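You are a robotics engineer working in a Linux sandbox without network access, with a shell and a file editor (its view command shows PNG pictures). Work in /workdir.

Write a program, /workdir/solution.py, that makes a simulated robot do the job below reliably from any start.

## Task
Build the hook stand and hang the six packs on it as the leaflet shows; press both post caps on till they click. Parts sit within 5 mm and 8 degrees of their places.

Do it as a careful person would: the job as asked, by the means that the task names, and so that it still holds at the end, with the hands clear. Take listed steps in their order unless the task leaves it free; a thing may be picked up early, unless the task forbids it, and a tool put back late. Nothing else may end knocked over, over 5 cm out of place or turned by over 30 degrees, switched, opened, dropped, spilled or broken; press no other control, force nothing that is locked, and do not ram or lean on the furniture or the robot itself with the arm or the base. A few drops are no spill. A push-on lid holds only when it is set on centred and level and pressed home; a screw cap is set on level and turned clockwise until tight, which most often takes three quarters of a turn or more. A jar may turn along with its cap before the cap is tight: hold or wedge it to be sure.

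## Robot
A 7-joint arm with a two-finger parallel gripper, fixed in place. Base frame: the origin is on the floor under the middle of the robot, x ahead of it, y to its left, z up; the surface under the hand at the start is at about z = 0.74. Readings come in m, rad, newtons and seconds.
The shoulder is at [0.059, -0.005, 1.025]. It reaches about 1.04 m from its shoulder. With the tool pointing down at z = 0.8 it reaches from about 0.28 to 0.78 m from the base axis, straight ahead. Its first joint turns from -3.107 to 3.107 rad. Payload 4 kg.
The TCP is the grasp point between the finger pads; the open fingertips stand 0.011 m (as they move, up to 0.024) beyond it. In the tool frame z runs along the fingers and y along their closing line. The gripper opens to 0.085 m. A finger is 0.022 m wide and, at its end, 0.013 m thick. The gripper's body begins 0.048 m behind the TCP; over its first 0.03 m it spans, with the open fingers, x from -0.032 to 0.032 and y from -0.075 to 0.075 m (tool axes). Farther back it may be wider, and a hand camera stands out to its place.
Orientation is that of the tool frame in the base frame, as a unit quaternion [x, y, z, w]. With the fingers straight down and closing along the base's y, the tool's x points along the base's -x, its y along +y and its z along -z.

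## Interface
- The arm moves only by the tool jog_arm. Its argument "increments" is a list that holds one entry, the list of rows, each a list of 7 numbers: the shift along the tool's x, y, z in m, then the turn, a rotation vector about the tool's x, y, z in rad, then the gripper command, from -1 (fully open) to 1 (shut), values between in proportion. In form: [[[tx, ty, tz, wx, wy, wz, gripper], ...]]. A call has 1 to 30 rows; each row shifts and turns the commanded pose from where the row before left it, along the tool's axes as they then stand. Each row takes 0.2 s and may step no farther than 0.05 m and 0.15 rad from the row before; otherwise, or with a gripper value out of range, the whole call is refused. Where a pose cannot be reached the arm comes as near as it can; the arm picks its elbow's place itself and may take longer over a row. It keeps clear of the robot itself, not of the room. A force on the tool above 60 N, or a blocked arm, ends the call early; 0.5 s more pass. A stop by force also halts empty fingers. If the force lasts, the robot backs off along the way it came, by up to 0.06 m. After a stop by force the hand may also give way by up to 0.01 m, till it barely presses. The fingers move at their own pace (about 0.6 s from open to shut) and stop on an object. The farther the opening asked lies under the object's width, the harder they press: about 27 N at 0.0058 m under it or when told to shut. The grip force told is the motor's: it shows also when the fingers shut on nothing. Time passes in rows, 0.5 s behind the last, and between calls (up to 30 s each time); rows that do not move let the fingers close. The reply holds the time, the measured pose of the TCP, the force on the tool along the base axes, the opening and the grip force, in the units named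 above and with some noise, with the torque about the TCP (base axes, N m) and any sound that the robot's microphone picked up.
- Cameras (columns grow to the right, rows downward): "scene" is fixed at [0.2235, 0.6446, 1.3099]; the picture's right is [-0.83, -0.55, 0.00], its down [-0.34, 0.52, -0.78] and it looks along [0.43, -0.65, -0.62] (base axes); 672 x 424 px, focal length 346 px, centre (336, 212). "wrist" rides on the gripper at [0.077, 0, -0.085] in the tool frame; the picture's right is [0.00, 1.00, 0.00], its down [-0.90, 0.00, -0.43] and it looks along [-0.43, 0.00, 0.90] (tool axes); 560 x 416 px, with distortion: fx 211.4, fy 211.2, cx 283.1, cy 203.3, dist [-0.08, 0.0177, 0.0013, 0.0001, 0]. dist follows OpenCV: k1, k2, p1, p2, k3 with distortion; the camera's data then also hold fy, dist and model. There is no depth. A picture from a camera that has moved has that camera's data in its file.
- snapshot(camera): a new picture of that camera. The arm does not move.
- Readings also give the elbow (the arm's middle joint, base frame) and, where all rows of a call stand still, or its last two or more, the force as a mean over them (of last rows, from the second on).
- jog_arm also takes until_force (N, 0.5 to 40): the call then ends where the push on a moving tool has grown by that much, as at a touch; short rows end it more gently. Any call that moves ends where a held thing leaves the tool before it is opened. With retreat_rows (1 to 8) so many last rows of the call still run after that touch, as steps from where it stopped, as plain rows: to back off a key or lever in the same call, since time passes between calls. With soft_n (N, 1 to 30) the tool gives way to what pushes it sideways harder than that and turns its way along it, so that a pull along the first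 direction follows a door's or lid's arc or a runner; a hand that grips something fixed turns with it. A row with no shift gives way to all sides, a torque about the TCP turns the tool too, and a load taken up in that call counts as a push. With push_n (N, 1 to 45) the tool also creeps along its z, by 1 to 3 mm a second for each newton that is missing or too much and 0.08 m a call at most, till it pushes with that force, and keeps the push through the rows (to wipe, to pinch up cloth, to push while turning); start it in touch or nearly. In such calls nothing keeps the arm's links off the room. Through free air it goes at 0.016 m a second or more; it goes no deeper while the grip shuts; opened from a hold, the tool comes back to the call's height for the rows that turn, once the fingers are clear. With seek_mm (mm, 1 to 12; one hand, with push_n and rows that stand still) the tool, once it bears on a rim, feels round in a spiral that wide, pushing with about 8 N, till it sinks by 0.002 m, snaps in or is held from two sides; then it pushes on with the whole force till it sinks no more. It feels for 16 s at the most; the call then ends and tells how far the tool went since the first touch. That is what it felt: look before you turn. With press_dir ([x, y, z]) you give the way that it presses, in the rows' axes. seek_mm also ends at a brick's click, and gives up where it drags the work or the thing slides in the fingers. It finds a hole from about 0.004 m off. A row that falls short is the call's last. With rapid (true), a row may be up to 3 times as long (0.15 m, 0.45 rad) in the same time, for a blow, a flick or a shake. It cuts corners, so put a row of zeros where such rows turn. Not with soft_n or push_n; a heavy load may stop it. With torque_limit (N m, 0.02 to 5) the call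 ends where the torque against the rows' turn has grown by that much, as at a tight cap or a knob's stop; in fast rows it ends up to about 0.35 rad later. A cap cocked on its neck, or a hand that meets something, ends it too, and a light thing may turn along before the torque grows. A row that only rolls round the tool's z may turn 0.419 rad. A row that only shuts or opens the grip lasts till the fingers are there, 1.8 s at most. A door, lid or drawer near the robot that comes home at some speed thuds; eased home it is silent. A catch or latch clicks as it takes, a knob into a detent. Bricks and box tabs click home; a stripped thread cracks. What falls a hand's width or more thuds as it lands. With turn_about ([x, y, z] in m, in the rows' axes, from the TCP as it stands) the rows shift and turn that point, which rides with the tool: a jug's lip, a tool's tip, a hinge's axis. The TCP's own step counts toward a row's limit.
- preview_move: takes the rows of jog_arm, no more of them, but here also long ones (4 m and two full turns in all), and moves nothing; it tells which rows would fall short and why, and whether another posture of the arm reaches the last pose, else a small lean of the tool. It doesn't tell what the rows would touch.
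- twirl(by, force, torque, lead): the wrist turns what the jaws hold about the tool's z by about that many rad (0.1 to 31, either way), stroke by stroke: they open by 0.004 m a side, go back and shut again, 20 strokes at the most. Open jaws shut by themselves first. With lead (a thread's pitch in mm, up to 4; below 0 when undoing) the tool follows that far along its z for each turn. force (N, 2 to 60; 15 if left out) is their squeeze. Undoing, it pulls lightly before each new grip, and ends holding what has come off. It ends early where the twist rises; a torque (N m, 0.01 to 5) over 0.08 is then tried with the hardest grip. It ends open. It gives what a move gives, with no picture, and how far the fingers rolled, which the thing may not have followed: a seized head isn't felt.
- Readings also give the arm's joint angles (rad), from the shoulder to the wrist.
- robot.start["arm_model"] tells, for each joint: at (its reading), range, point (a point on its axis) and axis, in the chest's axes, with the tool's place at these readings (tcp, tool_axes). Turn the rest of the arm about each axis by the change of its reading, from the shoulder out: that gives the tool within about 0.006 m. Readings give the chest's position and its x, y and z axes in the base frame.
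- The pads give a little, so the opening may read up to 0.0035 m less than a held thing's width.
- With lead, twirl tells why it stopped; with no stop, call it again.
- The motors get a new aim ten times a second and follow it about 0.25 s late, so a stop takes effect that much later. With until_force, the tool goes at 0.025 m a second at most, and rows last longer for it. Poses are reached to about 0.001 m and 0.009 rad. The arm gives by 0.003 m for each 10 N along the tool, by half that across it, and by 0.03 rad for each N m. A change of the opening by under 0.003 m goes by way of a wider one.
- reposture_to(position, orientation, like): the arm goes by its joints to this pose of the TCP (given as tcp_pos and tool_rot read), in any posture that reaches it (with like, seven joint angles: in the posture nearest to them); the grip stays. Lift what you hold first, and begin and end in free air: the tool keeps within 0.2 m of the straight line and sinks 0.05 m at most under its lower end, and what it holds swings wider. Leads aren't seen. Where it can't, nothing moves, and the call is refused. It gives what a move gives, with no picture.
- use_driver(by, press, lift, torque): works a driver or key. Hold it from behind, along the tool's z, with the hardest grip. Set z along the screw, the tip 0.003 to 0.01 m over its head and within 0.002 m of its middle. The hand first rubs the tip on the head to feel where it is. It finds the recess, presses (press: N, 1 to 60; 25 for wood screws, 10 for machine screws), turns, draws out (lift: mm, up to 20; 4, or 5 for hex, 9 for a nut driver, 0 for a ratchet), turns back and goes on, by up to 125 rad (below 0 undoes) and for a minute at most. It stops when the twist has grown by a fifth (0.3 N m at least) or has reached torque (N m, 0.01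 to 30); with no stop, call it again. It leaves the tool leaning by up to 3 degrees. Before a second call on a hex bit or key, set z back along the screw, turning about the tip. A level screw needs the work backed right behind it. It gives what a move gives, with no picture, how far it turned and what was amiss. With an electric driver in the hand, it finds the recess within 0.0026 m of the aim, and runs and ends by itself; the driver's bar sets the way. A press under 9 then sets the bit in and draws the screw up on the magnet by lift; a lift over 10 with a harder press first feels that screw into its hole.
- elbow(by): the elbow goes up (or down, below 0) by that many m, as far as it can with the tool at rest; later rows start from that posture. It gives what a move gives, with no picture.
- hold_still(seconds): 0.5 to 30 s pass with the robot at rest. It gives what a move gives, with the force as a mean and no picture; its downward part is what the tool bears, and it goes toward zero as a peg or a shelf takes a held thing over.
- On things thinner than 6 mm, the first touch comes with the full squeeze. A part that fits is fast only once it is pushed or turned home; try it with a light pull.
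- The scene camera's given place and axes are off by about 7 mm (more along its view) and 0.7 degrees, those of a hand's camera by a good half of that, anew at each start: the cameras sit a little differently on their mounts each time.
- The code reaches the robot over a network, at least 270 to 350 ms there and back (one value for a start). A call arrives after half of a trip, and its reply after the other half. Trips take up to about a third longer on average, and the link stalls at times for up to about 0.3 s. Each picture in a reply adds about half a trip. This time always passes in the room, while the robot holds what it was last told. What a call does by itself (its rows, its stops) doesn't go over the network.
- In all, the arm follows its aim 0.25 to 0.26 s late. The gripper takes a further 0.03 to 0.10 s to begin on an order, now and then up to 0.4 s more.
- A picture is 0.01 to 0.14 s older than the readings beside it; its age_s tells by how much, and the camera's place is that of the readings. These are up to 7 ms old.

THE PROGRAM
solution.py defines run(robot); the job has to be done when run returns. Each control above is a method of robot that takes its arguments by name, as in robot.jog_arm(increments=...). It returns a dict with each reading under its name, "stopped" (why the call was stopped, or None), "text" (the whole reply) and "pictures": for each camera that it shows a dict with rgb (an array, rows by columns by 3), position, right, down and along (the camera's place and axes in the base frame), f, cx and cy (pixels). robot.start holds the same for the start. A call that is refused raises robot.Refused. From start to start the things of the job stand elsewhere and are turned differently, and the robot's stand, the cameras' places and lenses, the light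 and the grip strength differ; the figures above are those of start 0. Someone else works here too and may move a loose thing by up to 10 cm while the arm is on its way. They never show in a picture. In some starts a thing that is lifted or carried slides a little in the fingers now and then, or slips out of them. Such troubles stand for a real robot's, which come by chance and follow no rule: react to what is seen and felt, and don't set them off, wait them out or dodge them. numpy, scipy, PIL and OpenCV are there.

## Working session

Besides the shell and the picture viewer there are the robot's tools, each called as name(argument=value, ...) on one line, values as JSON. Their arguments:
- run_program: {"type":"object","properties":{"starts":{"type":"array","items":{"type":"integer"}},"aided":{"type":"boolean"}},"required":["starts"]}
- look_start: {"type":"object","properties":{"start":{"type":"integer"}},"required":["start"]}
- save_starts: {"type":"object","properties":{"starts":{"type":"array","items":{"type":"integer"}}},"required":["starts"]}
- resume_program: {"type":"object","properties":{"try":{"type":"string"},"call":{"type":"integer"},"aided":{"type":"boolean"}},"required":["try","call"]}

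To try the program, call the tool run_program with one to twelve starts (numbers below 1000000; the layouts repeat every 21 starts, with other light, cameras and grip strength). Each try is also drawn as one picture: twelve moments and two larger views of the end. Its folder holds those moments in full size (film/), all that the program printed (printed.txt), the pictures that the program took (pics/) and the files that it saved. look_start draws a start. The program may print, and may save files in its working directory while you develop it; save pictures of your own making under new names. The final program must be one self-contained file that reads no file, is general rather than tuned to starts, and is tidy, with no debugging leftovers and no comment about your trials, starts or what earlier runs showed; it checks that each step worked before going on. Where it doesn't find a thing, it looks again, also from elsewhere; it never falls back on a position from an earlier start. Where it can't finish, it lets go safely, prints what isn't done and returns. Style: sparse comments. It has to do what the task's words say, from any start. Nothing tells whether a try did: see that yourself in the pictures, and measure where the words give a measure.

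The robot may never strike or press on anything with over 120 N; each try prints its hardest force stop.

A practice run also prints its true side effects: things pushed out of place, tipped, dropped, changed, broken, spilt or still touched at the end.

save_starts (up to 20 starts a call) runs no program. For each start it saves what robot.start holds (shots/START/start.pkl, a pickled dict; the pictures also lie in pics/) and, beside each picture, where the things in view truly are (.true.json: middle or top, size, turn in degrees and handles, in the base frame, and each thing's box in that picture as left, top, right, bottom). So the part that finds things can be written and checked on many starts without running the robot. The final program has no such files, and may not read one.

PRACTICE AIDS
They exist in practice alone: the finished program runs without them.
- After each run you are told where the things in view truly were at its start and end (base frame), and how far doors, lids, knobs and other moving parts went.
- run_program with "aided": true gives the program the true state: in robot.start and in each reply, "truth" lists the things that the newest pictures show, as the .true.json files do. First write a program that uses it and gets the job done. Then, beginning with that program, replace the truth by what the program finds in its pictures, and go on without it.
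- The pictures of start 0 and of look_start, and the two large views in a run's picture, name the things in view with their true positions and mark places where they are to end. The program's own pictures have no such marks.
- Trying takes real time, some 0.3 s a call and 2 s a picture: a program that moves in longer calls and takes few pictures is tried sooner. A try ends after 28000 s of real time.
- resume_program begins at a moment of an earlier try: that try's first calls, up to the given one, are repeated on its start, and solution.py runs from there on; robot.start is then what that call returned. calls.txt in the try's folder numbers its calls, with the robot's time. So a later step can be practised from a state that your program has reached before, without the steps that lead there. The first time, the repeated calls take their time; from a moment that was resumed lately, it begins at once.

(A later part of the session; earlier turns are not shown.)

```bash
cd /workdir; cat src/c_x_find.py
```

```text
# ---------------------------------------------------------------- finding things

def tilted(axis, *degrees):
    return [rot(axis, d * DEG) for d in degrees]


class Kind:
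    """A sort of thing: its body, its outlines and coloured areas, and the ways in which it may rest."""

    def __init__(self, name, body, edges, areas=None, rests=(np.eye(4),), twins=(), turns=24, flat=False, spots=None):
        self.name, self.body, self.edges, self.rests, self.flat = name, body, edges, rests, flat
        self.twins = np.array([np.eye(4), *twins])
        self.some_twins = self.twins[::len(self.twins) // 8 or 1]
        self.areas = []
        for shape, colour in areas or edges:
            shown = np.nonzero(shape.tint > 0)[0]
            some = shown[::len(shown) // 130 + 1]
            self.areas.append((shape.skin[some], shape.skin_area[some] * shape.tint[some, None] * len(shown) / len(some), colour))
        self.resting = self._resting(rests, turns)
        self.arms = np.linalg.norm(np.cross((body.corners - body.centre)[:, None], np.eye(3)), axis=2).max(0)
        size = np.ptp(body.corners, axis=0)
        self.length = np.eye(3)[size.argmax()] * (size.max() > 1.8 * np.median(size))
        middle = pose(edges[0][0].centre)
        flips = middle @ rot(X, np.arange(1 + (name in ('post', 'bar', 'cap', 'sign'))) * np.pi) @ inv(middle)
        self.mistaken = flips[:, None] @ pose(np.outer([0, *range(-78, 79, 6)], self.length) * MM)
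        self.loose = (8, 8, 0.1, 0.02, 0.02, 3) if flat else (4, 4, 4, *np.clip(6 * MM / self.arms / DEG, 2, 12))
        self.spots = self.areas[0][0][::len(self.areas[0][0]) // 20 + 1] if spots is None else np.array(spots) * MM

    def aligned(self, T, like):
        """Of the poses that look the same as T, the one nearest to like."""
        if len(self.twins) > 2:
            return pose(T[:3, 3], axes_from(T[:3, 2], like[:3, 0]))
        return min((T @ twin for twin in self.twins), key=lambda A: apart(A, like)[1])

    def off(self, T, goal):
        """How far the middle of the thing at T is from the goal, and how far it is turned."""
        middle = pose(self.body.centre)
        return apart(self.aligned(T, goal) @ middle, goal @ middle)

    def overlaps(self, A, B):
        return np.mean(self.body.depth(apply(inv(B) @ A, shape_cloud(self.body).points.reshape(-1, 3))).min(1) < 2 * MM) > 0.25

    def _resting(self, rests, turns):
        poses, ways = [], []
        for (way, rest), lift in itertools.product(enumerate(rests), (0,) if self.flat else (0, 8 * MM)):
            alike = sum(abs((rest @ twin @ inv(rest))[2, 2] - 1) < 1e-6 for twin in self.twins)
            for k in range(-(-turns // alike)):
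                T = rot(Z, k * 2 * np.pi / turns) @ rest @ pose(-self.body.centre)
                T[2, 3] += lift - apply(T, self.body.corners)[:, 2].min()
                poses.append(T), ways.append(way)
        return np.array(poses), np.array(ways)


HALF_TURN = [rot(Z, np.pi)]
ROUND = tilted(Z, *range(15, 360, 15))
KINDS = {kind.name: kind for kind in [
    Kind('base', BASE, [(BASE, 'dark'), (STRIP, 'yellow')], [(STRIP, 'yellow'), (PLATE_FACE, 'slate')], turns=48, flat=True),
    Kind('tray', TRAY, [(TRAY_FACE, 'wood')], twins=HALF_TURN, flat=True),
    Kind('board', BOARD, [(BOARD_FACE, 'wood')], twins=HALF_TURN, flat=True),
    Kind('leaflet', LEAFLET, [(PANEL, 'dark')], [(PANEL, 'dark'), (MARGIN, 'paper')], flat=True),
    Kind('post', POST, [(POST, 'chrome')], rests=tilted(X, 0, 90), twins=ROUND, turns=48,
         spots=[(0, 0, z) for z in range(5, 190, 12)]),
    Kind('bar', BAR, [(BAR, 'dark')], rests=tilted(X, 0, 90, 180), twins=HALF_TURN, turns=72,
         spots=[(x, 0, z) for x in np.linspace(-128, 128, 11) for z in (8, 20)]),
    Kind('cap', CAP, [(CAP, 'red')], rests=tilted(X, 0, 90, 180), twins=ROUND, turns=8),
    Kind('hook', HOOK, [(HOOK, 'chrome')], turns=48,
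         rests=[rot(X, 0.06), rot(X, 0.24) @ rot(Y, np.pi)] + tilted(Y, 90, -90),
         spots=[ROD[0] + s * (ROD[1] - ROD[0]) for s in np.linspace(0.1, 1, 11)] + [(ROD[1] + ROD[2]) / 2]
         + [(x, 0, z) for x in (-5, 5) for z in (22, 36)]),
    Kind('sign', SIGN, [(SIGN_FACE, 'yellow')], None, tilted(X, 0, 90), HALF_TURN, 36),
    *[Kind(colour, PACK, [(PACK, colour)], [(PACK, colour), (PRINT, colour + ' print')],
           tilted(X, 0, 25, 50, 85) + tilted(Y, 90), HALF_TURN, 16)
      for colour in ('blue', 'orange', 'green')]]}


class Judge:
    """Marks poses of a kind by how well its colours fill its outline in the pictures; about 1 at best."""

    def __init__(self, kind, pics, others, floors=()):
        self.kind, self.pics, self.others, self.floors = kind, pics, others, floors
        self.images = {}

    def image(self, pic, colour):
        if (pic, colour) not in self.images:
            self.images[pic, colour] = pic.evidence(colour) * blank_out(pic, self.others)
        return self.images[pic, colour]

    def cover(self, poses, pics):
        score, whole, centre = np.zeros(len(poses)), 0.0, self.kind.body.centre
        for (points, areas, colour), pic in itertools.product(self.kind.areas, pics):
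            rel = inv(pic.T) @ poses
            eye = inv(rel)[:, :3, 3] - centre
            shown = np.maximum(eye @ areas.T - (areas * (points - centre)).sum(1), 0) / (eye ** 2).sum(1, keepdims=True)
            uv = pic.project(*np.swapaxes(rel[:, :3].astype(np.float32) @ np.c_[points, np.ones(len(points))].T.astype(np.float32), 0, 1))
            score += (shown * pic.sample(self.image(pic, colour), uv)).sum(1)
            whole += shown[0] @ (0.05 + pic.sample(np.abs(self.image(pic, colour)), uv[0]))
        return score / whole

    def polish(self, T, pics, spread=1.0):
        """Jiggles the pose T towards the best cover."""
        body, loose = self.kind.body, not self.kind.flat
        shift, spins = max(6 * MM, 0.09 * body.radius), np.clip(0.012 / self.kind.arms, 0.08, 0.3)
        sigma = np.r_[shift, shift, 5 * MM * loose, spins * [loose, loose, 1]] * spread
        T = T @ pose(body.centre)
        for _ in range(7):
            x = RANDOM.normal(size=(80, 6)) * sigma
            x[0] = 0
            poses = pose(T[:3, 3] + x[:, :3], T[:3, :3] @ turn(x[:, 3:])) @ pose(-body.centre)
            sunk = np.maximum(TABLE - 1 * MM - (poses[:, 2, :3] @ body.corners.T).min(1) - poses[:, 2, 3], 0)
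            poses[:, 2, 3] += sunk
            x[:, 2] += sunk
            best = x[np.argsort(-self.cover(poses, pics))[:8]]
            step = best.mean(0)
            T = pose(T[:3, 3] + step[:3], T[:3, :3] @ turn(step[3:]))
            sigma = (0.35 * sigma + 0.5 * np.sqrt(best.var(0) + 0.5 * step ** 2)) * (sigma > 0)
        return T @ pose(-body.centre)

    def ground(self, T, within=15 * MM):
        """The low corners of the thing at T, and how far they are above what lies under them."""
        points = apply(T, self.kind.body.corners)
        gaps = points[:, 2] - TABLE
        for shape, F in self.floors:
            gaps = np.minimum(gaps, (np.abs(apply(inv(F), points)) - shape.solids[0].corners.max(0)).max(1))
        return points[gaps < within], gaps[gaps < within]

    def fit(self, T, pics, reach=0, loose=None, pivot=None):
        kind = self.kind
        frame = T @ pose(kind.body.centre if pivot is None else pivot)
        return fit(kind.edges, T, pics, loose or kind.loose, frame, self.others, None if kind.flat else self.ground, reach)

    def mark(self, T, share, pics):
        """From 0 to 1. A standing post mirrors the bench, so its colour tells nothing; few things lie upside down."""
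        if not share or self.kind.name == 'post' and T[2, 2] > 0.9:
            return 0.7 * share
        return share * soft(self.cover(T[None], pics)[0], 0.2, 1.1) * (0.85 if T[2, 2] < -0.7 else 1)

    def trim(self, T, pics, **options):
        """The pose that the edges give near T, and its mark."""
        found = [self.fit(T, pics, reach, **options) for reach in (0, 10)]
        return max(((T, self.mark(T, share, pics)) for T, share in found), key=lambda f: f[1])

    def refine(self, poses, pics):
        """The best pose that rough ones lead to, and its mark. It is also tried shifted lengthwise and end for end."""
        poses = np.array([self.polish(T, pics) for T in poses])
        cover = self.cover(poses, pics)
        found = [max((self.trim(T, pics) for T in poses[cover >= cover.max() - 0.12]), key=lambda f: f[1])]
        for flipped, slides in enumerate(found[0][0] @ self.kind.mistaken):
            k = self.cover(slides, pics).argmax()
            if k or flipped:
                found.append(self.trim(slides[k], pics))
        return max(found, key=lambda f: f[1])

    def shoulder(self, T):
        """How plainly a post at T shows a step where its shoulder would be."""
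        axis, steps = apply(T, np.outer(SHOULDER + np.arange(-12, 13), Z) * MM), []
        for pic in self.pics:
            side = unit(np.cross(axis - pic.T[:3, 3], T[:3, 2]))
            uv = pic.pixels(axis + side * np.arange(-6, 7)[:, None, None] * MM)
            strip = pic.sample(pic.contrast(None), uv)
            steps.append(np.abs(strip[:, 2:] - strip[:, :-2]).mean((0, 2)).max() * pic.sample(pic.clear, uv).min())
        return np.sqrt(steps).sum()

    def lengthwise(self, T):
        """Finds the ends of a post that lies along T, and which is which."""
        poses = (T @ self.kind.mistaken).reshape(-1, 4, 4)
        scores = 0.5 * self.cover(poses, self.pics) + [self.fit(A, self.pics)[1] + 0.02 * self.shoulder(A) for A in poses]
        return self.trim(poses[scores.argmax()], self.pics)

    def standing(self, area):
        """The best pose in the area of a post that stands on end, and its mark. Only its two edges tell of it."""
        feet, score = area.points(1), 0
        for pic in self.pics:
            side = unit(np.cross(feet - pic.T[:3, 3], Z)) * MM
            for height in range(30, POST_LENGTH, 14):
                offsets = np.array([-2, 2, -2, 2]) + np.array([-1, -1, 1, 1]) * (8 if height < SHOULDER else 5)
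                uv = pic.pixels(feet + Z * (height + 4) * MM + side * offsets[:, None, None])
                colours = pic.sample(pic.contrast(None), uv)
                steps = np.minimum(np.abs(colours[::2] - colours[1::2]).mean(2), 16) * pic.sample(pic.clear, uv).min(0)
                score = score + np.sqrt(steps.prod(0)).reshape(area.size)
        for shape, T in self.others:
            score *= shape.depth(apply(inv(T), feet + Z * 0.1)).min(1).reshape(area.size) > 8 * MM
        found = [self.trim(pose(area.point(i, j, 4 * MM)), self.pics) for i, j in peaks(score, 3, 0)[:8]]
        return max(found, key=lambda f: f[1], default=(area.F, 0.0))

    def near(self, point, yaw=np.eye(4), ways=3):
        """The best pose of a thing that rests on about that point in one of its usual ways, and its mark."""
        pics = facing(self.pics, point + Z * 0.02, 5)
        if not pics:
            return pose(point), 0.0
        poses, rests = self.kind.resting
        shifts = np.r_[[0 * X], rot(Z, np.arange(6) * np.pi / 3)[:, :3, 0], 2 * rot(Z, np.arange(6) * np.pi / 3 + 0.5)[:, :3, 0]]
        shifts = shifts[:max(1, 2000 // len(poses))] * 0.16 * self.kind.body.radius
        poses = pose((shifts + point)[:, None]) @ yaw @ poses
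        poses, rests = poses.reshape(-1, 4, 4), np.tile(rests, len(shifts))
        cover = self.cover(poses, pics)
        if cover.max() < -0.25:
            return poses[0], 0.0
        order = np.argsort(-cover)
        firsts = order[np.sort(np.unique(rests[order], return_index=True)[1])[:ways]]
        return self.refine(poses[firsts[cover[firsts] >= cover.max() - 0.25]], pics)

    def propped(self, point, props):
        """Like near, for a thing that leans in any way on the props (shape, pose)."""
        def best(poses, count, sunk):
            poses = poses[np.argsort(-self.cover(poses, pics))[:20 * count]]
            return poses[np.argsort(gap(shape_cloud(body), poses, props) < -sunk, kind='stable')[:count]]

        pics, body = facing(self.pics, point + Z * 0.02, 4), self.kind.body
        if not pics:
            return pose(point), 0.0
        poses = pose(R=Rotation.random(4000, RANDOM).as_matrix()) @ pose(-body.centre)
        x = RANDOM.normal(size=(len(poses), 3)) * 0.3 * body.radius
        x[:, 2] = np.abs(x[:, 2]) / 3 - apply(poses, body.corners)[..., 2].min(1)
        poses = np.array([self.polish(T, pics, 2) for T in best(pose(point + x) @ poses, 12, 8 * MM)])
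        T, mark = self.refine(best(poses, 4, 8 * MM), pics)
        return T, mark * (1 if gap(shape_cloud(body), T[None], props)[0] > -4 * MM else 0.5)

    def spots(self, area, count):
        """Places in the area where the kind's colour shows, the likeliest first."""
        kind = self.kind
        images = [self.image(pic, kind.areas[0][2]) for pic in self.pics]
        levels, rim = {}, int(kind.body.radius / area.cell) + 2
        best = np.full(area.size, -np.inf, np.float32)
        for T in kind.resting[0]:
            total = np.zeros(area.size, np.float32)
            for x, y, z in apply(T, kind.spots):
                h, i, j = np.abs(HEIGHTS - z).argmin(), rim + round(x / area.cell), rim + round(y / area.cell)
                if h not in levels:
                    levels[h] = np.pad(cv2.GaussianBlur(area.level(HEIGHTS[h], self.pics, images), (0, 0), 0.7), rim,
                                       constant_values=-0.5)
                total += levels[h][i:i + area.size[0], j:j + area.size[1]]
            np.maximum(best, total / len(kind.spots), out=best)
        best = cv2.GaussianBlur(best, (0, 0), 0.06 * kind.body.radius / area.cell) if kind.areas[0][2] != 'chrome' else best
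        reach = int(np.clip(kind.body.radius * 0.4, 0.01, 0.03) / area.cell)
        return [area.point(i, j) for i, j in peaks(best, reach, -0.65)[:count]]

    def search(self, area, tries, count=1, props=()):
        """Things of the kind in the area as (pose, mark), the surest first; it ends at count sure ones."""
        found, kept = [self.standing(area)] if self.kind.name == 'post' else [], []
        for point in self.spots(area, tries):
            found.append(self.near(point, pose(R=area.F[:3, :3])))
            if props and found[-1][1] < 0.5:
                found.append(self.propped(point, props))
            kept = []
            for T, mark in sorted(found, key=lambda f: -f[1]):
                if area.holds(apply(T, self.kind.body.centre)) and not any(self.kind.overlaps(T, other) for other, _ in kept):
                    kept.append((T, mark))
            if sum(mark > 0.45 for _, mark in kept) >= count:
                break
        return kept


def peaks(image, reach, least):
    """The cells that are higher than all within reach, the highest first."""
    cells = np.argwhere((image == ndimage.maximum_filter(image, 2 * reach + 1)) & (image > least))
    return cells[np.argsort(-image[tuple(cells.T)])]


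def blank_out(pic, things):
    """0 where the things (shape, pose) show in the picture, 1 elsewhere."""
    mask = np.ones(pic.raw.shape[:2], np.float32)
    for shape, T in things:
        for solid in shape.solids:
            uv = pic.pixels(apply(T, solid.outline))
            uv = uv[np.abs(uv).max(1) < 2000]
            if len(uv) > 2:
                outline = cv2.convexHull(uv.round().astype(np.int32))
                cv2.fillConvexPoly(mask, outline, 0)
                cv2.polylines(mask, [outline], True, 0, 2)
    return mask


class Area:
    """A level rectangle, x by y in the frame F, as a grid of cells."""

    def __init__(self, F, x, y, cell=3 * MM):
        self.F, self.cell, (self.corner, self.far) = F, cell, np.array([x, y]).T
        self.size = tuple(int(np.ceil((b - a) / cell / 8)) * 8 for a, b in (x, y))

    def holds(self, point):
        p = apply(inv(self.F), point)[:2]
        return bool(((p > self.corner) & (p < self.far)).all())

    def point(self, i, j, height=0.0):
        x, y, z = np.broadcast_arrays(self.corner[0] + i * self.cell, self.corner[1] + j * self.cell, height)
        return np.stack([x, y, z], -1) @ self.F[:3, :3].T + self.F[:3, 3]

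    def points(self, every):
        return self.point(*np.mgrid[:self.size[0]:every, :self.size[1]:every].reshape(2, -1))

    def level(self, height, pics, images):
        """The mean of what the images show at that height over each cell; near pictures count more."""
        total, weight = 0.0, 0.5
        coarse = self.point(*np.mgrid[-4.5:self.size[0] + 4:8, -4.5:self.size[1] + 4:8], height)
        for pic, image in zip(pics, images):
            near = 1 / np.linalg.norm(coarse - pic.T[:3, 3], axis=2, keepdims=True)
            maps = cv2.resize(np.dstack([pic.pixels(coarse), near]).astype(np.float32), None, fx=8, fy=8)[8:-8, 8:-8]
            uv = np.ascontiguousarray(maps[..., :2])
            total = total + maps[..., 2] * cv2.remap(image, uv, None, cv2.INTER_LINEAR)
            weight = weight + maps[..., 2] * cv2.remap(pic.clear, uv, None, cv2.INTER_LINEAR)
        return total / weight


HEIGHTS = np.array([4, 9, 14, 20, 27, 36, 47, 60, 75, 92, 120, 160, 210]) * MM


def facing(pics, point, count):
    """The nearest few pictures that show the point."""
    around = point + 0.03 * np.array([0 * X, X, -X, Y, -Y, Z, 2 * Z])
    worth = [pic.sample(pic.clear, pic.pixels(around)).mean() ** 2 / np.linalg.norm(pic.T[:3, 3] - point) for pic in pics]
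    return [pics[k] for k in np.argsort(worth)[::-1][:count] if worth[k] > 0.3]
```

```bash
cd /workdir; cat src/f_arm.py tmp/harness.py; sed -n 1,200p tmp/dev.py | head -120; cat tmp/t68.py
```

```text
# ---------------------------------------------------------------- the arm

class Trouble(Exception):
    """A step did not go as planned."""


class NoWay(Trouble):
    """The arm cannot get there from where it is."""


MAST = [(bulk(upright(-55, 165, (740, 1700), 78)), np.eye(4))]
COLUMN = MAST + [(bulk(upright(60, 0, (740, 1080), 55), box((-130, 140), 130, (680, 745))), np.eye(4))]
GIVE = 0.3 * MM
WAYS = np.array([Z] + [turn(Z * k * 2 * np.pi / n) @ turn(Y * slant) @ Z
                       for slant, n in ((0.26, 4), (0.52, 8), (0.8, 8)) for k in range(n)])


class Arm:
    def __init__(self, robot, obstacles, clutter, hazard):
        self.robot, self.obstacles, self.clutter, self.hazard = robot, obstacles, clutter, hazard
        self.kin = Kinematics(robot.start)
        self.lens = Lens()
        self.command, self.load, self.clicked, self.bias = -1.0, None, False, np.zeros(3)
        self.note(robot.start)

    def note(self, reply, aim=None):
        """Takes in a reply. aim is the commanded pose, where that is known."""
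        self.reply, self.stopped = reply, reply['stopped']
        self.T = pose(reply['tcp_pos'] + self.bias, Rotation.from_quat(reply['tool_rot']).as_matrix())
        self.q = np.array(reply['joint angles'])
        self.opening = reply['opening'] / MM
        self.force = np.array(reply['contact_force'])
        self.aim = shifted(self.T, -self.force * GIVE) if aim is None or self.stopped else aim
        self.clicked = self.clicked or 'snap' in str(reply.get('heard'))
        if self.load and self.opening < 1:
            self.load = None
            raise Trouble('the part left the fingers')
        return reply

    def jog(self, rows, **options):
        aim = None if 'push_n' in options else functools.reduce(np.matmul, untwist(np.array(rows)), self.aim)
        try:
            self.note(self.robot.jog_arm(increments=[[[*map(float, row), self.command] for row in rows]], **options), aim)
        except self.robot.Refused as refusal:
            raise Trouble(f'a move was refused: {refusal}') from None

    def follow(self, poses, **options):
        """Runs through the poses, one a row; says whether it got to the end."""
        rows = [twist(inv(a) @ b) for a, b in zip([self.aim, *poses], poses)]
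        for k in range(0, len(rows), 30):
            self.jog(rows[k:k + 30], **options)
            if self.stopped:
                return False
        return True

    def line(self, *goals, step=0.025, **options):
        poses = [self.aim]
        for goal in goals:
            far, angle = apart(poses[-1], goal)
            poses += list(between(poses[-1], goal, int(max(far / step, angle / 0.1)) + 1))
        return self.follow(poses[1:], **options)

    def settle(self, goal, points=((0, 0, 0),), within=0.7 * MM):
        """Trims the pose till the given points of the tool are where the goal puts them."""
        for _ in range(2):
            if np.linalg.norm(apply(self.T, points) - apply(goal, points), axis=1).max() < within:
                break
            self.jog([0.7 * twist(inv(self.T) @ goal), np.zeros(6)])

    def ease(self):
        """Gives way to what pushes on the tool."""
        if np.linalg.norm(self.force) > 3:
            self.line(self.T)

    def fingers(self, opening):
        self.command = float(np.clip(1 - opening / 42.5, -1, 1))
        self.jog(np.zeros((1, 6)))

    def pause(self):
        self.note(self.robot.hold_still(seconds=0.5), self.aim)

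    def look(self):
        self.pause()
        pic = Picture(self.robot.snapshot(camera='wrist')['pictures']['wrist'], self.lens, self.opening)
        error = pic.tool[:3, 3] - self.T[:3, 3]
        self.bias, self.T, self.aim = self.bias + error, shifted(self.T, error), shifted(self.aim, error)
        return pic

    def body_gap(self, T, things, enough, opening=None):
        least = gap(hand_cloud(self.opening if opening is None else opening), T, things, enough)
        if self.load:
            least = np.minimum(least, gap(shape_cloud(self.load[0]), T @ self.load[1], things, enough))
        return least

    def room(self, q, enough=20 * MM):
        """The least gap between the room and the arm, the hand and its load, for each set of angles."""
        things = self.obstacles()
        T, joints, _ = self.kin.forward(q)
        return np.minimum(arm_gap(joints, things + MAST), self.body_gap(T, things + COLUMN, enough))

    def sweep(self, a, b):
        return a + np.linspace(0, 1, int(np.abs(b - a) @ [45, 45, 25, 35, 15, 20, 8]) + 3)[:, None] * (b - a)

    def free(self, a, b, margin):
        """Whether the straight join keeps its distance from all that is known and, but for its ends, stays high."""
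        q = self.sweep(a, b)
        T = self.kin.forward(q)[0]
        ends = [(k, np.linalg.norm(T[:, :3, 3] - T[k, :3, 3], axis=1), np.linalg.norm(T[:, :2, 3] - T[k, :2, 3], axis=1))
                for k in (0, -1)]
        over = self.body_gap(T, self.clutter(), 1 * MM)
        if (over < np.minimum.reduce([0 * over] + [over[k] - 10 * MM + 1.0 * aside for k, _, aside in ends])).any():
            return False
        least = self.room(q, margin)
        need = np.minimum.reduce([np.full(len(q), margin)] + [least[k] - 1 * MM + 0.25 * far for k, far, _ in ends])
        return bool((least >= need - 1e-9).all())

    def lifts(self, q):
        """Postures over and behind the one given, and one high in the open."""
        T = self.kin.forward(q[None])[0][0]
        inward = -unit(T[:3, 3] * [1, 1, 0]) * max(np.hypot(*T[:2, 3]) - 0.42, 0)
        poses = np.array([shifted(T, Z * up + inward * share) for up, share in
                          ((0.05, 0), (0.12, 0), (0.2, 0), (0.08, 0.3), (0.16, 0.5), (0.22, 0.9))]
                         + [T @ at(z=-50), shifted(T @ at(z=-70), Z * 0.07)])
        near, reached = self.kin.solve(poses, np.tile(q, (len(poses), 1)), 10, relax=False)
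        return [*near[reached & (np.abs(near - q).max(1) < 1.3)], np.array([heading(T[:3, 3]), 0.1, 0, 1.55, 0, 1.15, q[6]])]

    def escape(self, q):
        """Postures that work their way from q up into the open, found by trial."""
        chain = [q]
        for _ in range(8):
            T, x = self.kin.forward(chain[-1][None])[0][0], RANDOM.normal(size=(40, 6)) * np.repeat([0.03, 0.15], 3)
            near, reached = self.kin.solve(pose(T[:3, 3] + x[:, :3] + 0.02 * Z, turn(x[:, 3:]) @ T[:3, :3]),
                                           chain[-1] + RANDOM.normal(size=(40, 7)) * 0.1, 10, relax=False)
            worth = np.where(reached, 3 * self.room(near, 0.05) + x[:, 2] - 0.03 * self.kin.strain(near), -np.inf)
            chain += itertools.islice((near[k] for k in np.argsort(-worth)[:10] if self.free(chain[-1], near[k], 4 * MM)), 1)
        return chain[1:]

    def link(self, nodes, margin):
        """The shortest chain of free joins from the first of the postures to the second, or None."""
        nodes = np.array(nodes)
        nodes = nodes[(self.room(nodes) > 3 * MM) | (np.arange(len(nodes)) < 2)]
        cost, checked = np.abs(nodes[:, None] - nodes) @ [1, 1, 0.5, 1, 0.3, 0.4, 0.1], set()
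        if self.load:
            s = np.array([0.1, 0.3, 0.5, 0.7, 0.9])[:, None, None, None]
            T = self.kin.forward((nodes[:, None] * s + nodes * (1 - s)).reshape(-1, 7))[0]
            cost *= 1 + self.hazard(apply(T @ self.load[1], self.load[0].centre)).reshape(-1, *cost.shape).mean(0)
        cost += 0.7
        while True:
            far, before = csgraph.dijkstra(cost, indices=1, return_predecessors=True)
            if not np.isfinite(far[0]):
                return None
            chain = [0]
            while chain[-1] != 1:
                chain.append(before[chain[-1]])
            for a, b in zip(chain, chain[1:]):
                if (a, b) not in checked and not self.free(nodes[a], nodes[b], margin):
                    cost[a, b] = cost[b, a] = np.inf
                    break
                checked.add((a, b))
            else:
                return nodes[chain[1:]]

    def route(self, goal):
        nodes = [self.q, goal, *self.lifts(self.q), *self.lifts(goal)]
        for margin, trials in ((25, 0), (10, 0), (10, 1), (4, 1)):
            for q in (self.q, goal) * trials:
                nodes += self.escape(q)
            chain = self.link(nodes, margin * MM)
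            if chain is not None:
                return chain
        raise NoWay('no free way for the arm')

    def swing(self, goal, depth=0):
        """Goes by the joints, in as many stretches as the controller needs to take it straight."""
        T = self.kin.forward(self.sweep(self.q, goal))[0]
        p, middle = T[:, :3, 3], (self.q + goal) / 2
        chord = unit(p[-1] - p[0])
        off = np.linalg.norm(p - p[0] - np.outer(np.clip((p - p[0]) @ chord, 0, np.linalg.norm(p[-1] - p[0])), chord), axis=1)
        if depth > 2 or off.max() < 0.15 and p[:, 2].min() > p[[0, -1], 2].min() - 0.035:
            try:
                self.note(self.robot.reposture_to(position=(p[-1] - self.bias).tolist(), like=goal.tolist(),
                                                  orientation=Rotation.from_matrix(T[-1, :3, :3]).as_quat().tolist()), T[-1])
            except self.robot.Refused:
                if depth > 1:
                    raise NoWay('the arm found no way') from None
            else:
                if self.stopped:
                    raise Trouble('the arm was stopped on its way')
                return
        self.swing(middle, depth + 1)
        self.swing(goal, depth + 1)

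    def travel(self, goal):
        for q in self.route(goal):
            self.swing(q)

    def approach(self, T, q):
        """Travels to the pose T, in a posture like q."""
        near, reached = self.kin.solve(T[None], q[None], 10, relax=False)
        if not reached[0]:
            raise Trouble('a pose is out of reach')
        self.travel(near[0])

    def choose(self, poses, costs, margin=15 * MM):
        """The cheapest of the poses that is reached with room to spare, and its angles."""
        q, cost = self.kin.postures(poses, self.q)
        cost = cost + np.asarray(costs)[:, None]
        order = [k for k in np.argsort(cost, axis=None) if np.isfinite(cost.flat[k])]
        for s in range(0, len(order), 12):
            some = q.reshape(-1, 7)[order[s:s + 12]]
            good = np.nonzero(self.room(some, margin) >= margin)[0]
            if len(good):
                return order[s + good[0]] // q.shape[1], some[good[0]]
        return None, None

    def view(self, target, distance, wish=Z, slant=0.0, roll=None, besides=(), hiders=(), length=0 * X):
        """Takes a picture of target from about that far and from the way wished, unlike the pictures besides.

        Gives None where the camera cannot get there.
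        """
        if not self.load and self.opening < 80 and self.body_gap(self.T[None], self.obstacles(), 10 * MM, 85)[0] > 8 * MM:
            self.fingers(85)
        inward = heading(-target)
        poses, costs = [], []
        for way in WAYS @ turn(Z * inward).T:
            cost = 2.5 * abs(np.arccos(min(way @ unit(wish), 1)) - slant) + 4 * abs(way[:2] @ length[:2])
            cost += sum(4 * np.exp(-(np.linalg.norm(way - unit(pic.T[:3, 3] - target)) / 0.5) ** 2) for pic in besides)
            around = target + 0.012 * np.array([X, -X, Y, -Y, Z])
            cost += sum(3 * shape.blocks(apply(inv(T), target + way * distance), apply(inv(T), around)).mean() for shape, T in hiders)
            for spin, scale in itertools.product(np.arange(-3, 5) * np.pi / 4, (1, 1.25, 1.6)):
                yaw = (inward if roll is None else roll) + spin
                poses.append(pose(target + way * distance * scale, axes_from(-way, np.array([-np.sin(yaw), np.cos(yaw), 0]))))
                costs.append(cost + (0.2 if roll is None else 1.0) * abs(spin) + 3 * (scale - 1))
        poses = np.array(poses) @ rot(X, -0.1) @ inv(MOUNT)
        costs = np.array(costs) + 60 * np.maximum(-self.body_gap(poses, self.clutter(), 1 * MM), 0)
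        for _ in range(4):
            k, q = self.choose(poses, costs, 22 * MM)
            if k is None:
                break
            try:
                self.travel(q)
                return self.look()
            except NoWay:
                costs[np.linalg.norm(poses[:, :3, 3] - poses[k, :3, 3], axis=1) < 0.06] += 10
        note('no view', target)  #dbg
        return None


import pickle, time, traceback
_LOG, _CALLS, _EVENTS, _run = None, [], [], run
NAME={'base':'hook stand base','post':'stand post','bar':'notched bar','cap':'post cap','hook':'display hook','sign':'header sign','blue':'rim block pack','orange':'drain powder pack','green':'camphor tablet pack'}
def _fmt(v):
    if isinstance(v,np.ndarray): return '['+' '.join(f'{x:.1f}' if np.abs(v).max()>1.5 else f'{x:.3f}' for x in v.ravel())+']'
    if isinstance(v,(float,np.floating)): return f'{v:.2f}'
    return str(v).replace('\n',' | ')
def note(*a,part=None,dump=None):
    extra=''; last=_CALLS[-1][2] if _CALLS else {}
    if part is not None and last.get('truth') is not None:
        c=apply(part[1],part[0].kind.body.centre); ts=[t for t in last['truth'] if t['name']==NAME[part[0].kind.name]]
        if ts:
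            t=min(ts,key=lambda t:np.linalg.norm(c-t['centre'])); e=(c-t['centre'])*1000
            extra=f" <err {e[0]:.1f},{e[1]:.1f},{e[2]:.1f} t{np.arccos(np.clip(part[1][2,2],-1,1))/DEG:.0f}/{t['tilt']:.0f}>"
    j=_JOB[0] if _JOB else None
    if j is not None:
        _EVENTS.append(dict(what=a[0],call=len(_CALLS),fix=j.arm.lens.fix,gain=j.arm.lens.gain,stand=j.stand,top=j.top,tray=j.tray,board=j.board,leaflet=j.leaflet,
            parts=[(p.kind.name,p.T,j.slots.index(p.slot) if p.slot else None,p is j.held,p.last) for p in j.parts],load=j.arm.load and j.arm.load[1],T=j.arm.T.copy(),q=j.arm.q,
            part=part and (part[0].kind.name,part[1],j.parts.index(part[0]) if part[0] in j.parts else None)))
    if _LOG: print(len(_CALLS),f"{_now():.0f}s",f'c{time.process_time():.0f}',f'w{(time.time()-_T0)/60:.0f}',*map(_fmt,a),extra,file=_LOG,flush=True)
_JOB=[]; _N=[0]; _T0=time.time(); _LIMIT=50
_init=Job.__init__
def _init2(self,robot): _init(self,robot); _JOB[:]=[self]
Job.__init__=_init2
import random
_ODDS={'post':.6,'bar':.3,'cap':.45,'hook':.45,'pack':.4,'sign':.4}
_WANT={k for k,p in _ODDS.items() if random.SystemRandom().random()<p}
def _stage(r,k):
    j=_JOB[0]; R=random.SystemRandom()
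    if not (j.held and j.arm.load): return
    name=j.held.kind.name; name=name if name in _ODDS else 'pack'
    if name not in _WANT or R.random()>(0.6 if name in ('bar','sign') else 0.3): return
    q=j.arm.q+R.uniform(.1,.8)*(np.array(k['like'])-j.arm.q); T=j.arm.kin.forward(q[None])[0][0]
    try: r.reposture_to(position=T[:3,3].tolist(),like=q.tolist(),orientation=Rotation.from_matrix(T[:3,:3]).as_quat().tolist())
    except r.Refused: return
    _WANT.discard(name); note('STAGED',name,apply(inv(j.tray),T[:3,3])*1000)
    r.jog_arm(increments=[[[0.0]*6+[float(np.clip(1-(j.arm.opening+25)/42.5,-1,1))]]*4])
    return r.jog_arm(increments=[[[0.0]*6+[1.0]]])
class _Rec:
    def __init__(s,r): s.r,s.start,s.Refused=r,r.start,r.Refused
    def __getattr__(s,name):
        def call(**k):
            if time.time()-_T0>_LIMIT*60: raise RuntimeError('wall clock')
            try: out=name=='reposture_to' and _stage(s.r,k) or getattr(s.r,name)(**k)
            except s.Refused as e:
                _CALLS.append((name,k,dict(refused=str(e),time_s=_CALLS[-1][2].get('time_s',0) if _CALLS else 0))); raise
            keep=dict(out); keep['pictures']={c:{**p,'rgb':cv2.imencode('.png',np.ascontiguousarray(p['rgb']))[1]} for c,p in (out.get('pictures') or {}).items()}
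            if keep['pictures']:
                with open(f'pics{_N[0]//60}.bin','ab') as f: pickle.dump((len(_CALLS),keep['pictures']),f)
                _N[0]+=1; keep['pictures']={}
            _CALLS.append((name,k,keep))
            if out.get('heard') and 'snap' not in str(out['heard']) or out.get('stopped') and 'as much as was asked' not in out['stopped']: note('!!',name,out.get('heard'),out.get('stopped'))
            return out
        return call
def run(robot):
    global _LOG
    _LOG=open('log.txt','w')
    try: _run(_Rec(robot))
    except Exception: traceback.print_exc(file=_LOG); print(traceback.format_exc()[-200:])
    finally:
        import resource; note('end','MB',resource.getrusage(0).ru_maxrss//1024); _LOG.flush()
        b=pickle.dumps(dict(start=dict(robot.start),calls=_CALLS,events=_EVENTS))
        for k in range(0,len(b),30000000): open(f'rec{k//30000000}.part','wb').write(b[k:k+30000000])
def _now(): return max([c[2].get('time_s',0) for c in _CALLS[-3:]]+[0])
import sys,glob,pickle,json,time,os
import numpy as np,cv2
for f in sorted(glob.glob('/workdir/src/*.py')): exec(compile(open(f).read(),f,'exec'))
BASE_LOOKS=[(BASE,'dark'),(STRIP,'yellow')]
def tpose(t,shape):
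    R=rot(Z,t['yaw']*DEG); return pose(t['centre'])@R@pose(-shape.centre)
def load(run):
    d=pickle.load(open(glob.glob(f'/workdir/runs/{run}/data.pkl')[0],'rb'))
    L=Lens(); P=[Picture(x['pic'],L,x['opening']*1000) for x in d['data']]
    ms=np.array([twist(inv(MOUNT)@inv(x['tool'])@p.given) for x,p in zip(d['data'],P)]); L.mount=MOUNT@untwist(ms.mean(0)); L.ms=ms
    return d,L,P
def draw(im,pic,shape,T,s=1,col=(255,0,255),colour=None,off=(0,0)):
    pts,sl,o,st=edge_matches(shape,colour,T,pic,2)
    for (u,v),q in zip((pic.pixels(pts)+.5-off)*s-.5,st): cv2.circle(im,(int(u*16),int(v*16)),12,col if q>.1 else (0,255,255),-1,16,4)
def wire(im,pic,solids,T,s=1,col=(255,0,255),off=(0,0)):
    for so in solids:
        for a,b,n,m in so.edges:
            if n@m>0.9: continue
            uv=(pic.pixels(apply(T,np.linspace(a,b,8)))+.5-off)*s-.5; uv=uv[(np.abs(uv)<4000).all(1)]
            if len(uv)>1: cv2.polylines(im,[(uv*16).astype(np.int32)],False,col,1,16,4)
def big(pic,s): return cv2.resize(pic.raw,None,fx=s,fy=s,interpolation=cv2.INTER_CUBIC)
def crop(pic,items,size=400,pad=1.3,wires=False,gamma=1):
    sh,T=items[0][:2]; uv=pic.pixels(apply(T,sh.corners)); uv=uv[(np.abs(uv)<2000).all(1)]
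    if not len(uv): return np.zeros((size,size,3),np.uint8)
    c=(uv.min(0)+uv.max(0))/2; w=min(max(np.ptp(uv,axis=0).max()*pad,30),560); s=size/w; off=c-w/2
    im=cv2.warpAffine(pic.raw,np.array([[s,0,(.5-off[0])*s-.5],[0,s,(.5-off[1])*s-.5]]),(size,size),flags=cv2.INTER_CUBIC)
    if gamma!=1: im=(255*(im/255.)**gamma).astype(np.uint8)
    for it in items:
        if wires or not hasattr(it[0],'edge'): wire(im,pic,it[0].solids,it[1],s,off=off)
        else: draw(im,pic,it[0],it[1],s,colour=it[2] if len(it)>2 else None,off=off)
    return im
def tile(ims,n,f='/workdir/tmp/a.png'):
    h=max(i.shape[0] for i in ims); w=max(i.shape[1] for i in ims); M=np.zeros((-(-len(ims)//n)*h,n*w,3),np.uint8)
    for k,i in enumerate(ims): M[k//n*h:k//n*h+i.shape[0],k%n*w:k%n*w+i.shape[1]]=i
    cv2.imwrite(f,M[:,:,::-1])
def fpic(f,L=None,op=85):
    j=json.load(open(f.replace('.png','.json'))); j['rgb']=cv2.imread(f)[:,:,::-1]; return Picture(j,L or Lens(),op)
np.set_printoptions(suppress=True,precision=3,linewidth=170)
RUNS=(0,1,2,3,5,7,10,14,15,17,18,20)
def things(d):
    th={}
    for tl in [d['truth']]+[x['truth'] for x in d['data']]:
        for t in tl:
            for k in th:
                if k[0]==t['name'] and np.linalg.norm(np.array(k[1])-t['centre'])<0.006: break
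            else: th[t['name'],tuple(t['centre'])]=t
    return list(th.values())
COL={'rim block pack':'blue','drain powder pack':'orange','camphor tablet pack':'green'}
def prep(n,cal=True):
    d,L,P=load(f'007_start{n}'); th=things(d)
    B=[tpose(t,BASE) for t in th if 'base' in t['name']][0]
    balance(L,P,Area(dict(pickle.load(open(f'/workdir/tmp/found{n}.pkl','rb')))['tray'],(-0.2, 0.18), (-0.76, -0.12)).points(3))
    f=f'/workdir/tmp/fix{n}.pkl'
    if cal:
        if not os.path.exists(f):
            B,=calibrate(L,[(BASE_LOOKS,B)],[p for p in P if np.linalg.norm(p.T[:3,3]-B[:3,3])<.56]); pickle.dump((L.fix,B),open(f,'wb'))
        L.fix,B=pickle.load(open(f,'rb'))
    return d,L,P,th,B
NAME={'base':'hook stand base','post':'stand post','bar':'notched bar','cap':'post cap','hook':'display hook','sign':'header sign',**{v:k for k,v in COL.items()}}
def err(kind,T,th):
    c=apply(T,kind.body.centre); ts=[t for t in th if t['name']==NAME[kind.name]]
    if not ts: return '?'
    t=min(ts,key=lambda t:np.linalg.norm(c-t['centre'])); e=(c-t['centre'])*1000
    if np.linalg.norm(e)>40: return 'FALSE'+str((c*1000).round().astype(int))
    return f"{e[0]:.0f},{e[1]:.0f},{e[2]:.0f} t{np.arccos(np.clip(T[2,2],-1,1))/DEG:.0f}/{t['tilt']:.0f}"
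def zoom(p,c,mm,size,img=None):
    uv=p.pixels(np.array([c]))[0]; w=211*mm*MM/np.linalg.norm(p.T[:3,3]-c); s=size/w; off=uv-w/2
    img=np.clip(p.raw*p.lens.gain,0,255).astype(np.uint8) if img is None else img
    return cv2.warpAffine(img,np.array([[s,0,(.5-off[0])*s-.5],[0,s,(.5-off[1])*s-.5]]),(size,size),flags=cv2.INTER_CUBIC),s,off
note=lambda *a,**k:None
class Rec:
    def __init__(s,run):
        s.d=pickle.loads(b''.join(open(f,'rb').read() for f in sorted(glob.glob(f'/workdir/runs/{run}/rec*.p[ak]*')))); s.calls,s.events=s.d['calls'],s.d['events']
        for f in glob.glob(f'/workdir/runs/{run}/pics*.bin'):
            with open(f,'rb') as h, contextlib.suppress(EOFError):
                while True: k,p=pickle.load(h); s.calls[k][2]['pictures']=p
        s.snaps=[k+1 for k,c in enumerate(s.calls) if c[0]=='snapshot']; s.L=Lens(); s.cache={}
        e=s.events[-1]; s.L.fix,s.L.gain=e['fix'],e['gain']
    def pic(s,k):
        if k not in s.cache:
            r=s.calls[k-1][2]; p=dict(list(r['pictures'].values())[0]); p['rgb']=cv2.imdecode(p['rgb'],1)
            s.cache[k]=Picture(p,s.L,s.calls[k-2][2].get('opening',.085)*1000); s.cache[k].truth=r.get('truth'); s.cache[k].k=k
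        return s.cache[k]
    def before(s,call,n): return [s.pic(k) for k in s.snaps if k<=call][-n:]
    def ev(s,what,name=None): return [e for e in s.events if e['what']==what and (name is None or e['part'] and e['part'][0]==name)]
    def th(s,pics=None): return things(dict(truth=[],data=[dict(truth=p.truth or []) for p in pics or [s.pic(k) for k in s.snaps[:16]]]))
def col(p): return np.clip(p.raw*p.lens.gain,0,255).astype(np.uint8)
def restore(R,e):
    class F: start=R.d['start']; Refused=RuntimeError
    j=Job(F); j.arm.lens=R.L; R.L.fix,R.L.gain=e['fix'],e['gain']
    j.top=e.get("top",e["stand"]); j.stand,j.tray,j.board,j.leaflet=e['stand'],e['tray'],e['board'],e['leaflet']; j.set_fixtures()
    for name,T,s,h,*l in e['parts']:
        p=Part(KINDS[name],T,last=l[0] if l else None); j.parts.append(p)
        if s is not None: p.slot=j.slots[s]; p.slot.part=p; p.slot.done=True
        if h: j.held=p; j.arm.load=e['load'] if e['load'] is None else (p.kind.body,e['load'])
    j.arm.T,j.arm.q=e['T'],np.array(e['q']); j.arm.opening=[c[2]['opening'] for c in R.calls[:e['call']] if 'opening' in c[2]][-1]*1000
    return j
def calls(R,a,b,F=np.eye(4)):
    for k in range(a,b+1):
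        n,kw,r=R.calls[k-1]
        if 'tcp_pos' not in r: print(k,n,r.get('refused','')); continue
        T=inv(F)@pose(r['tcp_pos'],Rotation.from_quat(r['tool_rot']).as_matrix())
        print(k,n[:6],len(kw['increments'][0]) if 'increments' in kw else '',{a:b for a,b in kw.items() if a not in('increments','position','orientation','like','press_dir','seconds')} or '',f"{r['time_s']:.0f}s",(T[:3,3]*1000).round(1),'z',T[:3,2].round(2),'x',T[:3,0].round(2),'F',r['contact_force'],'op',round(r['opening']*1000,1),(r['stopped'] or '')[:40],r.get('heard') or '')
def tr(R,k,name):
    return [(np.round(np.array(t['centre'])*1000).tolist(),t['tilt'],t['yaw']) for t in R.calls[k-1][2].get('truth') or [] if t['name']==NAME[name]]
exec(open('tmp/dev.py').read())
def hist(R,name,a=0,b=9999,F=np.eye(4)):
    last=None
    for k in R.snaps:
        if not a<=k<=b: continue
        t=[(apply(inv(F),np.array(c)*MM)*1000).round().astype(int).tolist()+[ti] for c,ti,y in tr(R,k,name)]
        new=[x for x in t if last is None or all(np.abs(np.subtract(x,y)).max()>6 for y in last)]
        if new: print('  ',name,k,new)
        last=(last or [])+new
```

```bash
cd /workdir; grep -n "^CAP\|^BAR\|^POST\|^HOOK\|^TRAY\|^BOARD\|^class \|^def \|    def " src/b_models.py src/c_vision.py src/e_world.py | cut -c1-210; sed -n '/^class Pic/,/^def balance/p' src/c_vision.py | head -120
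```

```text
src/b_models.py:4:class Solid:
src/b_models.py:7:    def __init__(self, corners):
src/b_models.py:19:def box(x, y, z):
src/b_models.py:24:def rod(points, radii, sides=20):
src/b_models.py:32:def upright(x, y, heights, radii):
src/b_models.py:36:def slab(half, outline, x=0):
src/b_models.py:40:class Shape:
src/b_models.py:46:    def __init__(self, solids, marks=(), step=2.5, patch=6.0, paint=None):
src/b_models.py:58:    def depth(self, points):
src/b_models.py:63:    def _sample_edges(self, marks, step):
src/b_models.py:77:    def _sample_faces(self, patch, paint):
src/b_models.py:93:    def blocks(self, eye, points, grow=0.0, short=1.5 * MM):
src/b_models.py:104:def ring_marks(centre, radius, normal, sides=16):
src/b_models.py:112:POST_X, POST_Y, PLATE, SOCKET_TOP = 128, 40, 6, 46
src/b_models.py:113:POST_Z, BAR_Z, CAP_Z, CLIP_Z, PACK_Z = 8, 157, 191, 159, 79
src/b_models.py:114:POST_LENGTH, SHOULDER = 194, 150
src/b_models.py:122:POST = Shape([upright(0, 0, (0, SHOULDER), 8), upright(0, 0, (SHOULDER, POST_LENGTH - 5, POST_LENGTH), (5, 5, 3))], step=4)
src/b_models.py:123:BAR = Shape([box(117, 3, (0, NOTCH_FLOOR))] + [upright(s * POST_X, 0, (0, 30), 11.5) for s in (-1, 1)]
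src/b_models.py:127:CAP = Shape([upright(0, 0, (0, 16, 20), (11, 11, 7))], patch=4)
src/b_models.py:128:HOOK = Shape([slab(9.5, [(s * 6.4, 0), (s * 5.6, 0), (s * 3.4, 4), (s * 3.4, CLIP_DEPTH), (s * 6.4, CLIP_DEPTH)])
src/b_models.py:141:BAR_IN_PLACE = Shape([Solid(s.corners / MM + (0, POST_Y, BAR_Z)) for s in BAR.solids], step=4, patch=0)
src/b_models.py:142:CAPS_IN_PLACE = Shape([Solid(CAP.corners / MM + (x, POST_Y, CAP_Z)) for x in (-POST_X, POST_X)], patch=0)
src/b_models.py:146:def bulk(*solids):
src/b_models.py:150:TRAY_FACE = Shape([box(160, 115, (0, 8))], step=8, patch=25)
src/b_models.py:151:TRAY = bulk(box(160, 115, (0, 8)), box((127, 133), 106, (8, 48)), *[box((x - 2, x + 2), 110, (8, 12)) for x in (-41, -68, -111, -139)])
src/b_models.py:155:BOARD_FACE = Shape([box(160, 100, (0, 8))], step=8, patch=25)
src/b_models.py:157:BOARD = bulk(box(160, 100, (0, 8)), box(62, (2, 8), (8, 34)), *[upright(x, 70, (8, 34), 5) for x in (-128, 128)],
src/b_models.py:161:def on_sheet(y, up, **options):
src/b_models.py:171:def finger_tip(opening):
src/b_models.py:176:def link(half, a, b, r):
src/b_models.py:184:def hand_solids(opening):
src/c_vision.py:4:def soft(x, edge, width):
src/c_vision.py:38:def hand_shape(opening):
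src/c_vision.py:45:class Lens:
src/c_vision.py:48:    def __init__(self):
src/c_vision.py:52:class Picture:
src/c_vision.py:53:    def __init__(self, data, lens, opening=85.0):
src/c_vision.py:61:    def T(self):
src/c_vision.py:65:    def tool(self):
src/c_vision.py:68:    def channels(self, blur):
src/c_vision.py:72:    def contrast(self, colour):
src/c_vision.py:77:    def shows(self, colour):
src/c_vision.py:80:    def match(self, *colours):
src/c_vision.py:83:    def chrome(self):
src/c_vision.py:92:    def evidence(self, colour):
src/c_vision.py:103:    def pixels(self, points):
src/c_vision.py:107:    def project(self, x, y, z):
src/c_vision.py:117:    def rays(self, uv):
src/c_vision.py:123:    def sample(image, uv, outside=0.0):
src/c_vision.py:130:    def clear(self):
src/c_vision.py:141:    def in_frame(self, uv, border=3):
src/c_vision.py:145:    def hides(self, points, others=()):
src/c_vision.py:163:def edge_profiles(shape, colour, T, pic, steps, others):
src/c_vision.py:198:def pixel_steps(span):
src/c_vision.py:202:def edge_matches(shape, colour, T, pic, span, others=()):
src/c_vision.py:215:def motion_rows(points, slope, T):
src/c_vision.py:220:def robust_step(J, offset, weight, span, stiffness, pull, stops=None):
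src/c_vision.py:233:def best_overlay(J, response, steps, sigma, stops):
src/c_vision.py:252:def fit(looks, T, pics, loose, frame=None, others=(), ground=None, reach=0):
src/c_vision.py:280:def calibrate(lens, things, pics):
src/c_vision.py:302:def balance(lens, pics, points, floor=0.0):
src/e_world.py:4:class Cloud:
src/e_world.py:7:    def __init__(self, points, size=32):
src/e_world.py:20:def hand_cloud(opening):
src/e_world.py:30:def shape_cloud(shape):
src/e_world.py:37:def gap(cloud, poses, things, enough=20 * MM):
src/e_world.py:56:def arm_gap(joints, things):
class Picture:
    def __init__(self, data, lens, opening=85.0):
        self.raw, self.lens, self.opening = np.ascontiguousarray(data['rgb'], np.uint8), lens, opening
        self.given = pose(data['position'], axes_from(data['along'], np.array(data['right'])))
        self.focal = np.array([data['f'], data.get('fy', data['f'])])
        self.middle = np.array([data['cx'], data['cy']])
        self.dist = np.array(data.get('dist', np.zeros(5)), float)

    @property
    def T(self):
        return self.given @ self.lens.fix

    @property
    def tool(self):
        return self.given @ inv(MOUNT)

    def channels(self, blur):
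        return cv2.split(cv2.GaussianBlur(self.raw * self.lens.gain, (0, 0), blur))

    @functools.lru_cache(12)
    def contrast(self, colour):
        rgb = self.raw * self.lens.gain
        return CONTRAST[colour](*cv2.split(rgb)) if colour else rgb

    @functools.lru_cache(120)
    def shows(self, colour):
        return np.uint8(255 * MATCH[colour](*self.channels(0.6)))

    def match(self, *colours):
        return np.maximum.reduce([self.shows(colour) for colour in colours]) / np.float32(255)

    def chrome(self):
        """Bare metal mirrors the ceiling, so it shows as narrow streaks that are bluer than the bench."""
        r, g, b = self.channels(0.7)
        blue = (b + 8) / (0.6 * r + 0.4 * g + 8)
        width = int(np.clip(self.focal[0] * 0.011 / (self.T[2, 3] - TABLE), 4, 20)) * 2 + 1
        around, dim = (cv2.morphologyEx(v, cv2.MORPH_OPEN, np.ones((width, width), np.uint8)) for v in (blue, g))
        on_bench = soft(blue - around, 0.03 + 0.3 * np.maximum(0.86 - around, 0), 0.04) * soft(blue, 0.72, 0.1)
        return np.maximum(on_bench * soft(g, 95, 30), soft(g / (dim + 10), 1.45, 0.3) * soft(blue, 0.92, 0.06) * soft(g, 85, 30))

    def evidence(self, colour):
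        """From 1 where a pixel has the colour to -1 where it has not; 0 where something may stand in front."""
        match = self.chrome() if colour == 'chrome' else self.match(colour)
        own = colour.split()[0]
        if own != colour:
            width = int(np.clip(self.focal[0] * 0.012 / (self.T[2, 3] - TABLE - 0.03), 3, 30)) * 2 + 1
            match = np.maximum(cv2.morphologyEx(match, cv2.MORPH_CLOSE, np.ones((width, width), np.uint8)), 0.4 * self.match('paper'))
        front = self.match(*[c for c in VIVID + ('dark',) * (own in ('wood', 'paper')) if c != own])
        front = cv2.dilate(front, np.ones((3, 3))) * (1 - match * (colour in VIVID))
        return (2 * match - 1) * self.clear * (1 - front)

    def pixels(self, points):
        T = self.T
        return self.project(*np.moveaxis((points - T[:3, 3]) @ T[:3, :3], -1, 0))

    def project(self, x, y, z):
        scale = 1 / np.maximum(z, 1e-3)
        x, y = x * scale, y * scale
        rr = np.minimum(x * x + y * y, 9)
        k1, k2, p1, p2, k3, fx, fy, cx, cy = np.r_[self.dist, self.focal, self.middle].tolist()
        gain = 1 + rr * (k1 + rr * (k2 + rr * k3)) + 2 * (p1 * y + p2 * x)
        uv = np.stack([(x * gain + p2 * rr) * fx + cx, (y * gain + p1 * rr) * fy + cy], -1)
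        uv[rr >= 9] = -1e4
        return uv

    def rays(self, uv):
        flat = cv2.undistortPointsIter((np.reshape(uv, (-1, 1, 2)) - self.middle) / self.focal, np.eye(3), self.dist,
                                       None, None, (3, 20, 1e-8))[:, 0]
        return unit(np.c_[flat, np.ones(len(flat))])

    @staticmethod
    def sample(image, uv, outside=0.0):
        flat = uv.reshape(-1, 2).astype(np.float32)
        grid = np.resize(flat, (-(-len(flat) // 1024), 1024, 2))
        out = cv2.remap(image, grid, None, cv2.INTER_LINEAR, borderValue=(outside,) * 3)
        return out.reshape((-1,) + image.shape[2:])[:len(flat)].reshape(uv.shape[:-1] + image.shape[2:])

    @property
    def clear(self):
        """1 where the hand does not hide the room."""
        key = round(self.opening / 2) * 2
        if key not in self.lens.hidden:
            h, w = self.raw.shape[:2]
            uv = np.mgrid[:h // 4, :w // 4][::-1].reshape(2, -1).T * 4 + 1.5
            eye = MOUNT @ self.lens.fix
            free = ~bulk(*hand_shape(key).solids[:12]).blocks(eye[:3, 3], apply(eye, self.rays(uv)), 2.5 * MM)
            self.lens.hidden[key] = cv2.resize(free.reshape(h // 4, w // 4).astype(np.float32), (w, h))
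        return self.lens.hidden[key]

    def in_frame(self, uv, border=3):
        h, w = self.raw.shape[:2]
        return (uv[..., 0] > border) & (uv[..., 0] < w - 1 - border) & (uv[..., 1] > border) & (uv[..., 1] < h - 1 - border)

    def hides(self, points, others=()):
        eye = self.T[:3, 3]
        hidden = self.sample(self.clear, self.pixels(points)) < 0.999 if len(points) else np.zeros(0, bool)
        if hidden.any():
            back = inv(self.tool)
            hidden[hidden] = hand_shape(self.opening).blocks(apply(back, eye + 0.01 * self.T[:3, 2]), apply(back, points[hidden]), 1 * MM, 0)
        rays = unit(points - eye)
        for shape, T in others:
            to = apply(T, shape.centre) - eye
            near = to @ to - (rays @ to) ** 2 < (shape.radius + 2 * MM) ** 2
            if near.any():
                back = inv(T)
                hidden[near] |= shape.blocks(apply(back, eye), apply(back, points[near]), 1 * MM, 3 * MM)
        return hidden


# ---------------------------------------------------------------- fitting shapes to pictures

def edge_profiles(shape, colour, T, pic, steps, others):
    """The shape's visible edge points, how each shifts across its edge in the picture as it moves, and
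    how strong an edge the picture has at the given pixel offsets from it."""
    colour = colour if colour in CONTRAST else None
    eye = apply(inv(T), pic.T[:3, 3])
    sight = shape.edge - eye
    front_a, front_b = (shape.side_a * sight).sum(1) < 0, (shape.side_b * sight).sum(1) < 0
    rim = (front_a != front_b) & ~shape.mark
    crease = front_a & front_b & shape.sharp & ~shape.mark & (colour is None)
```

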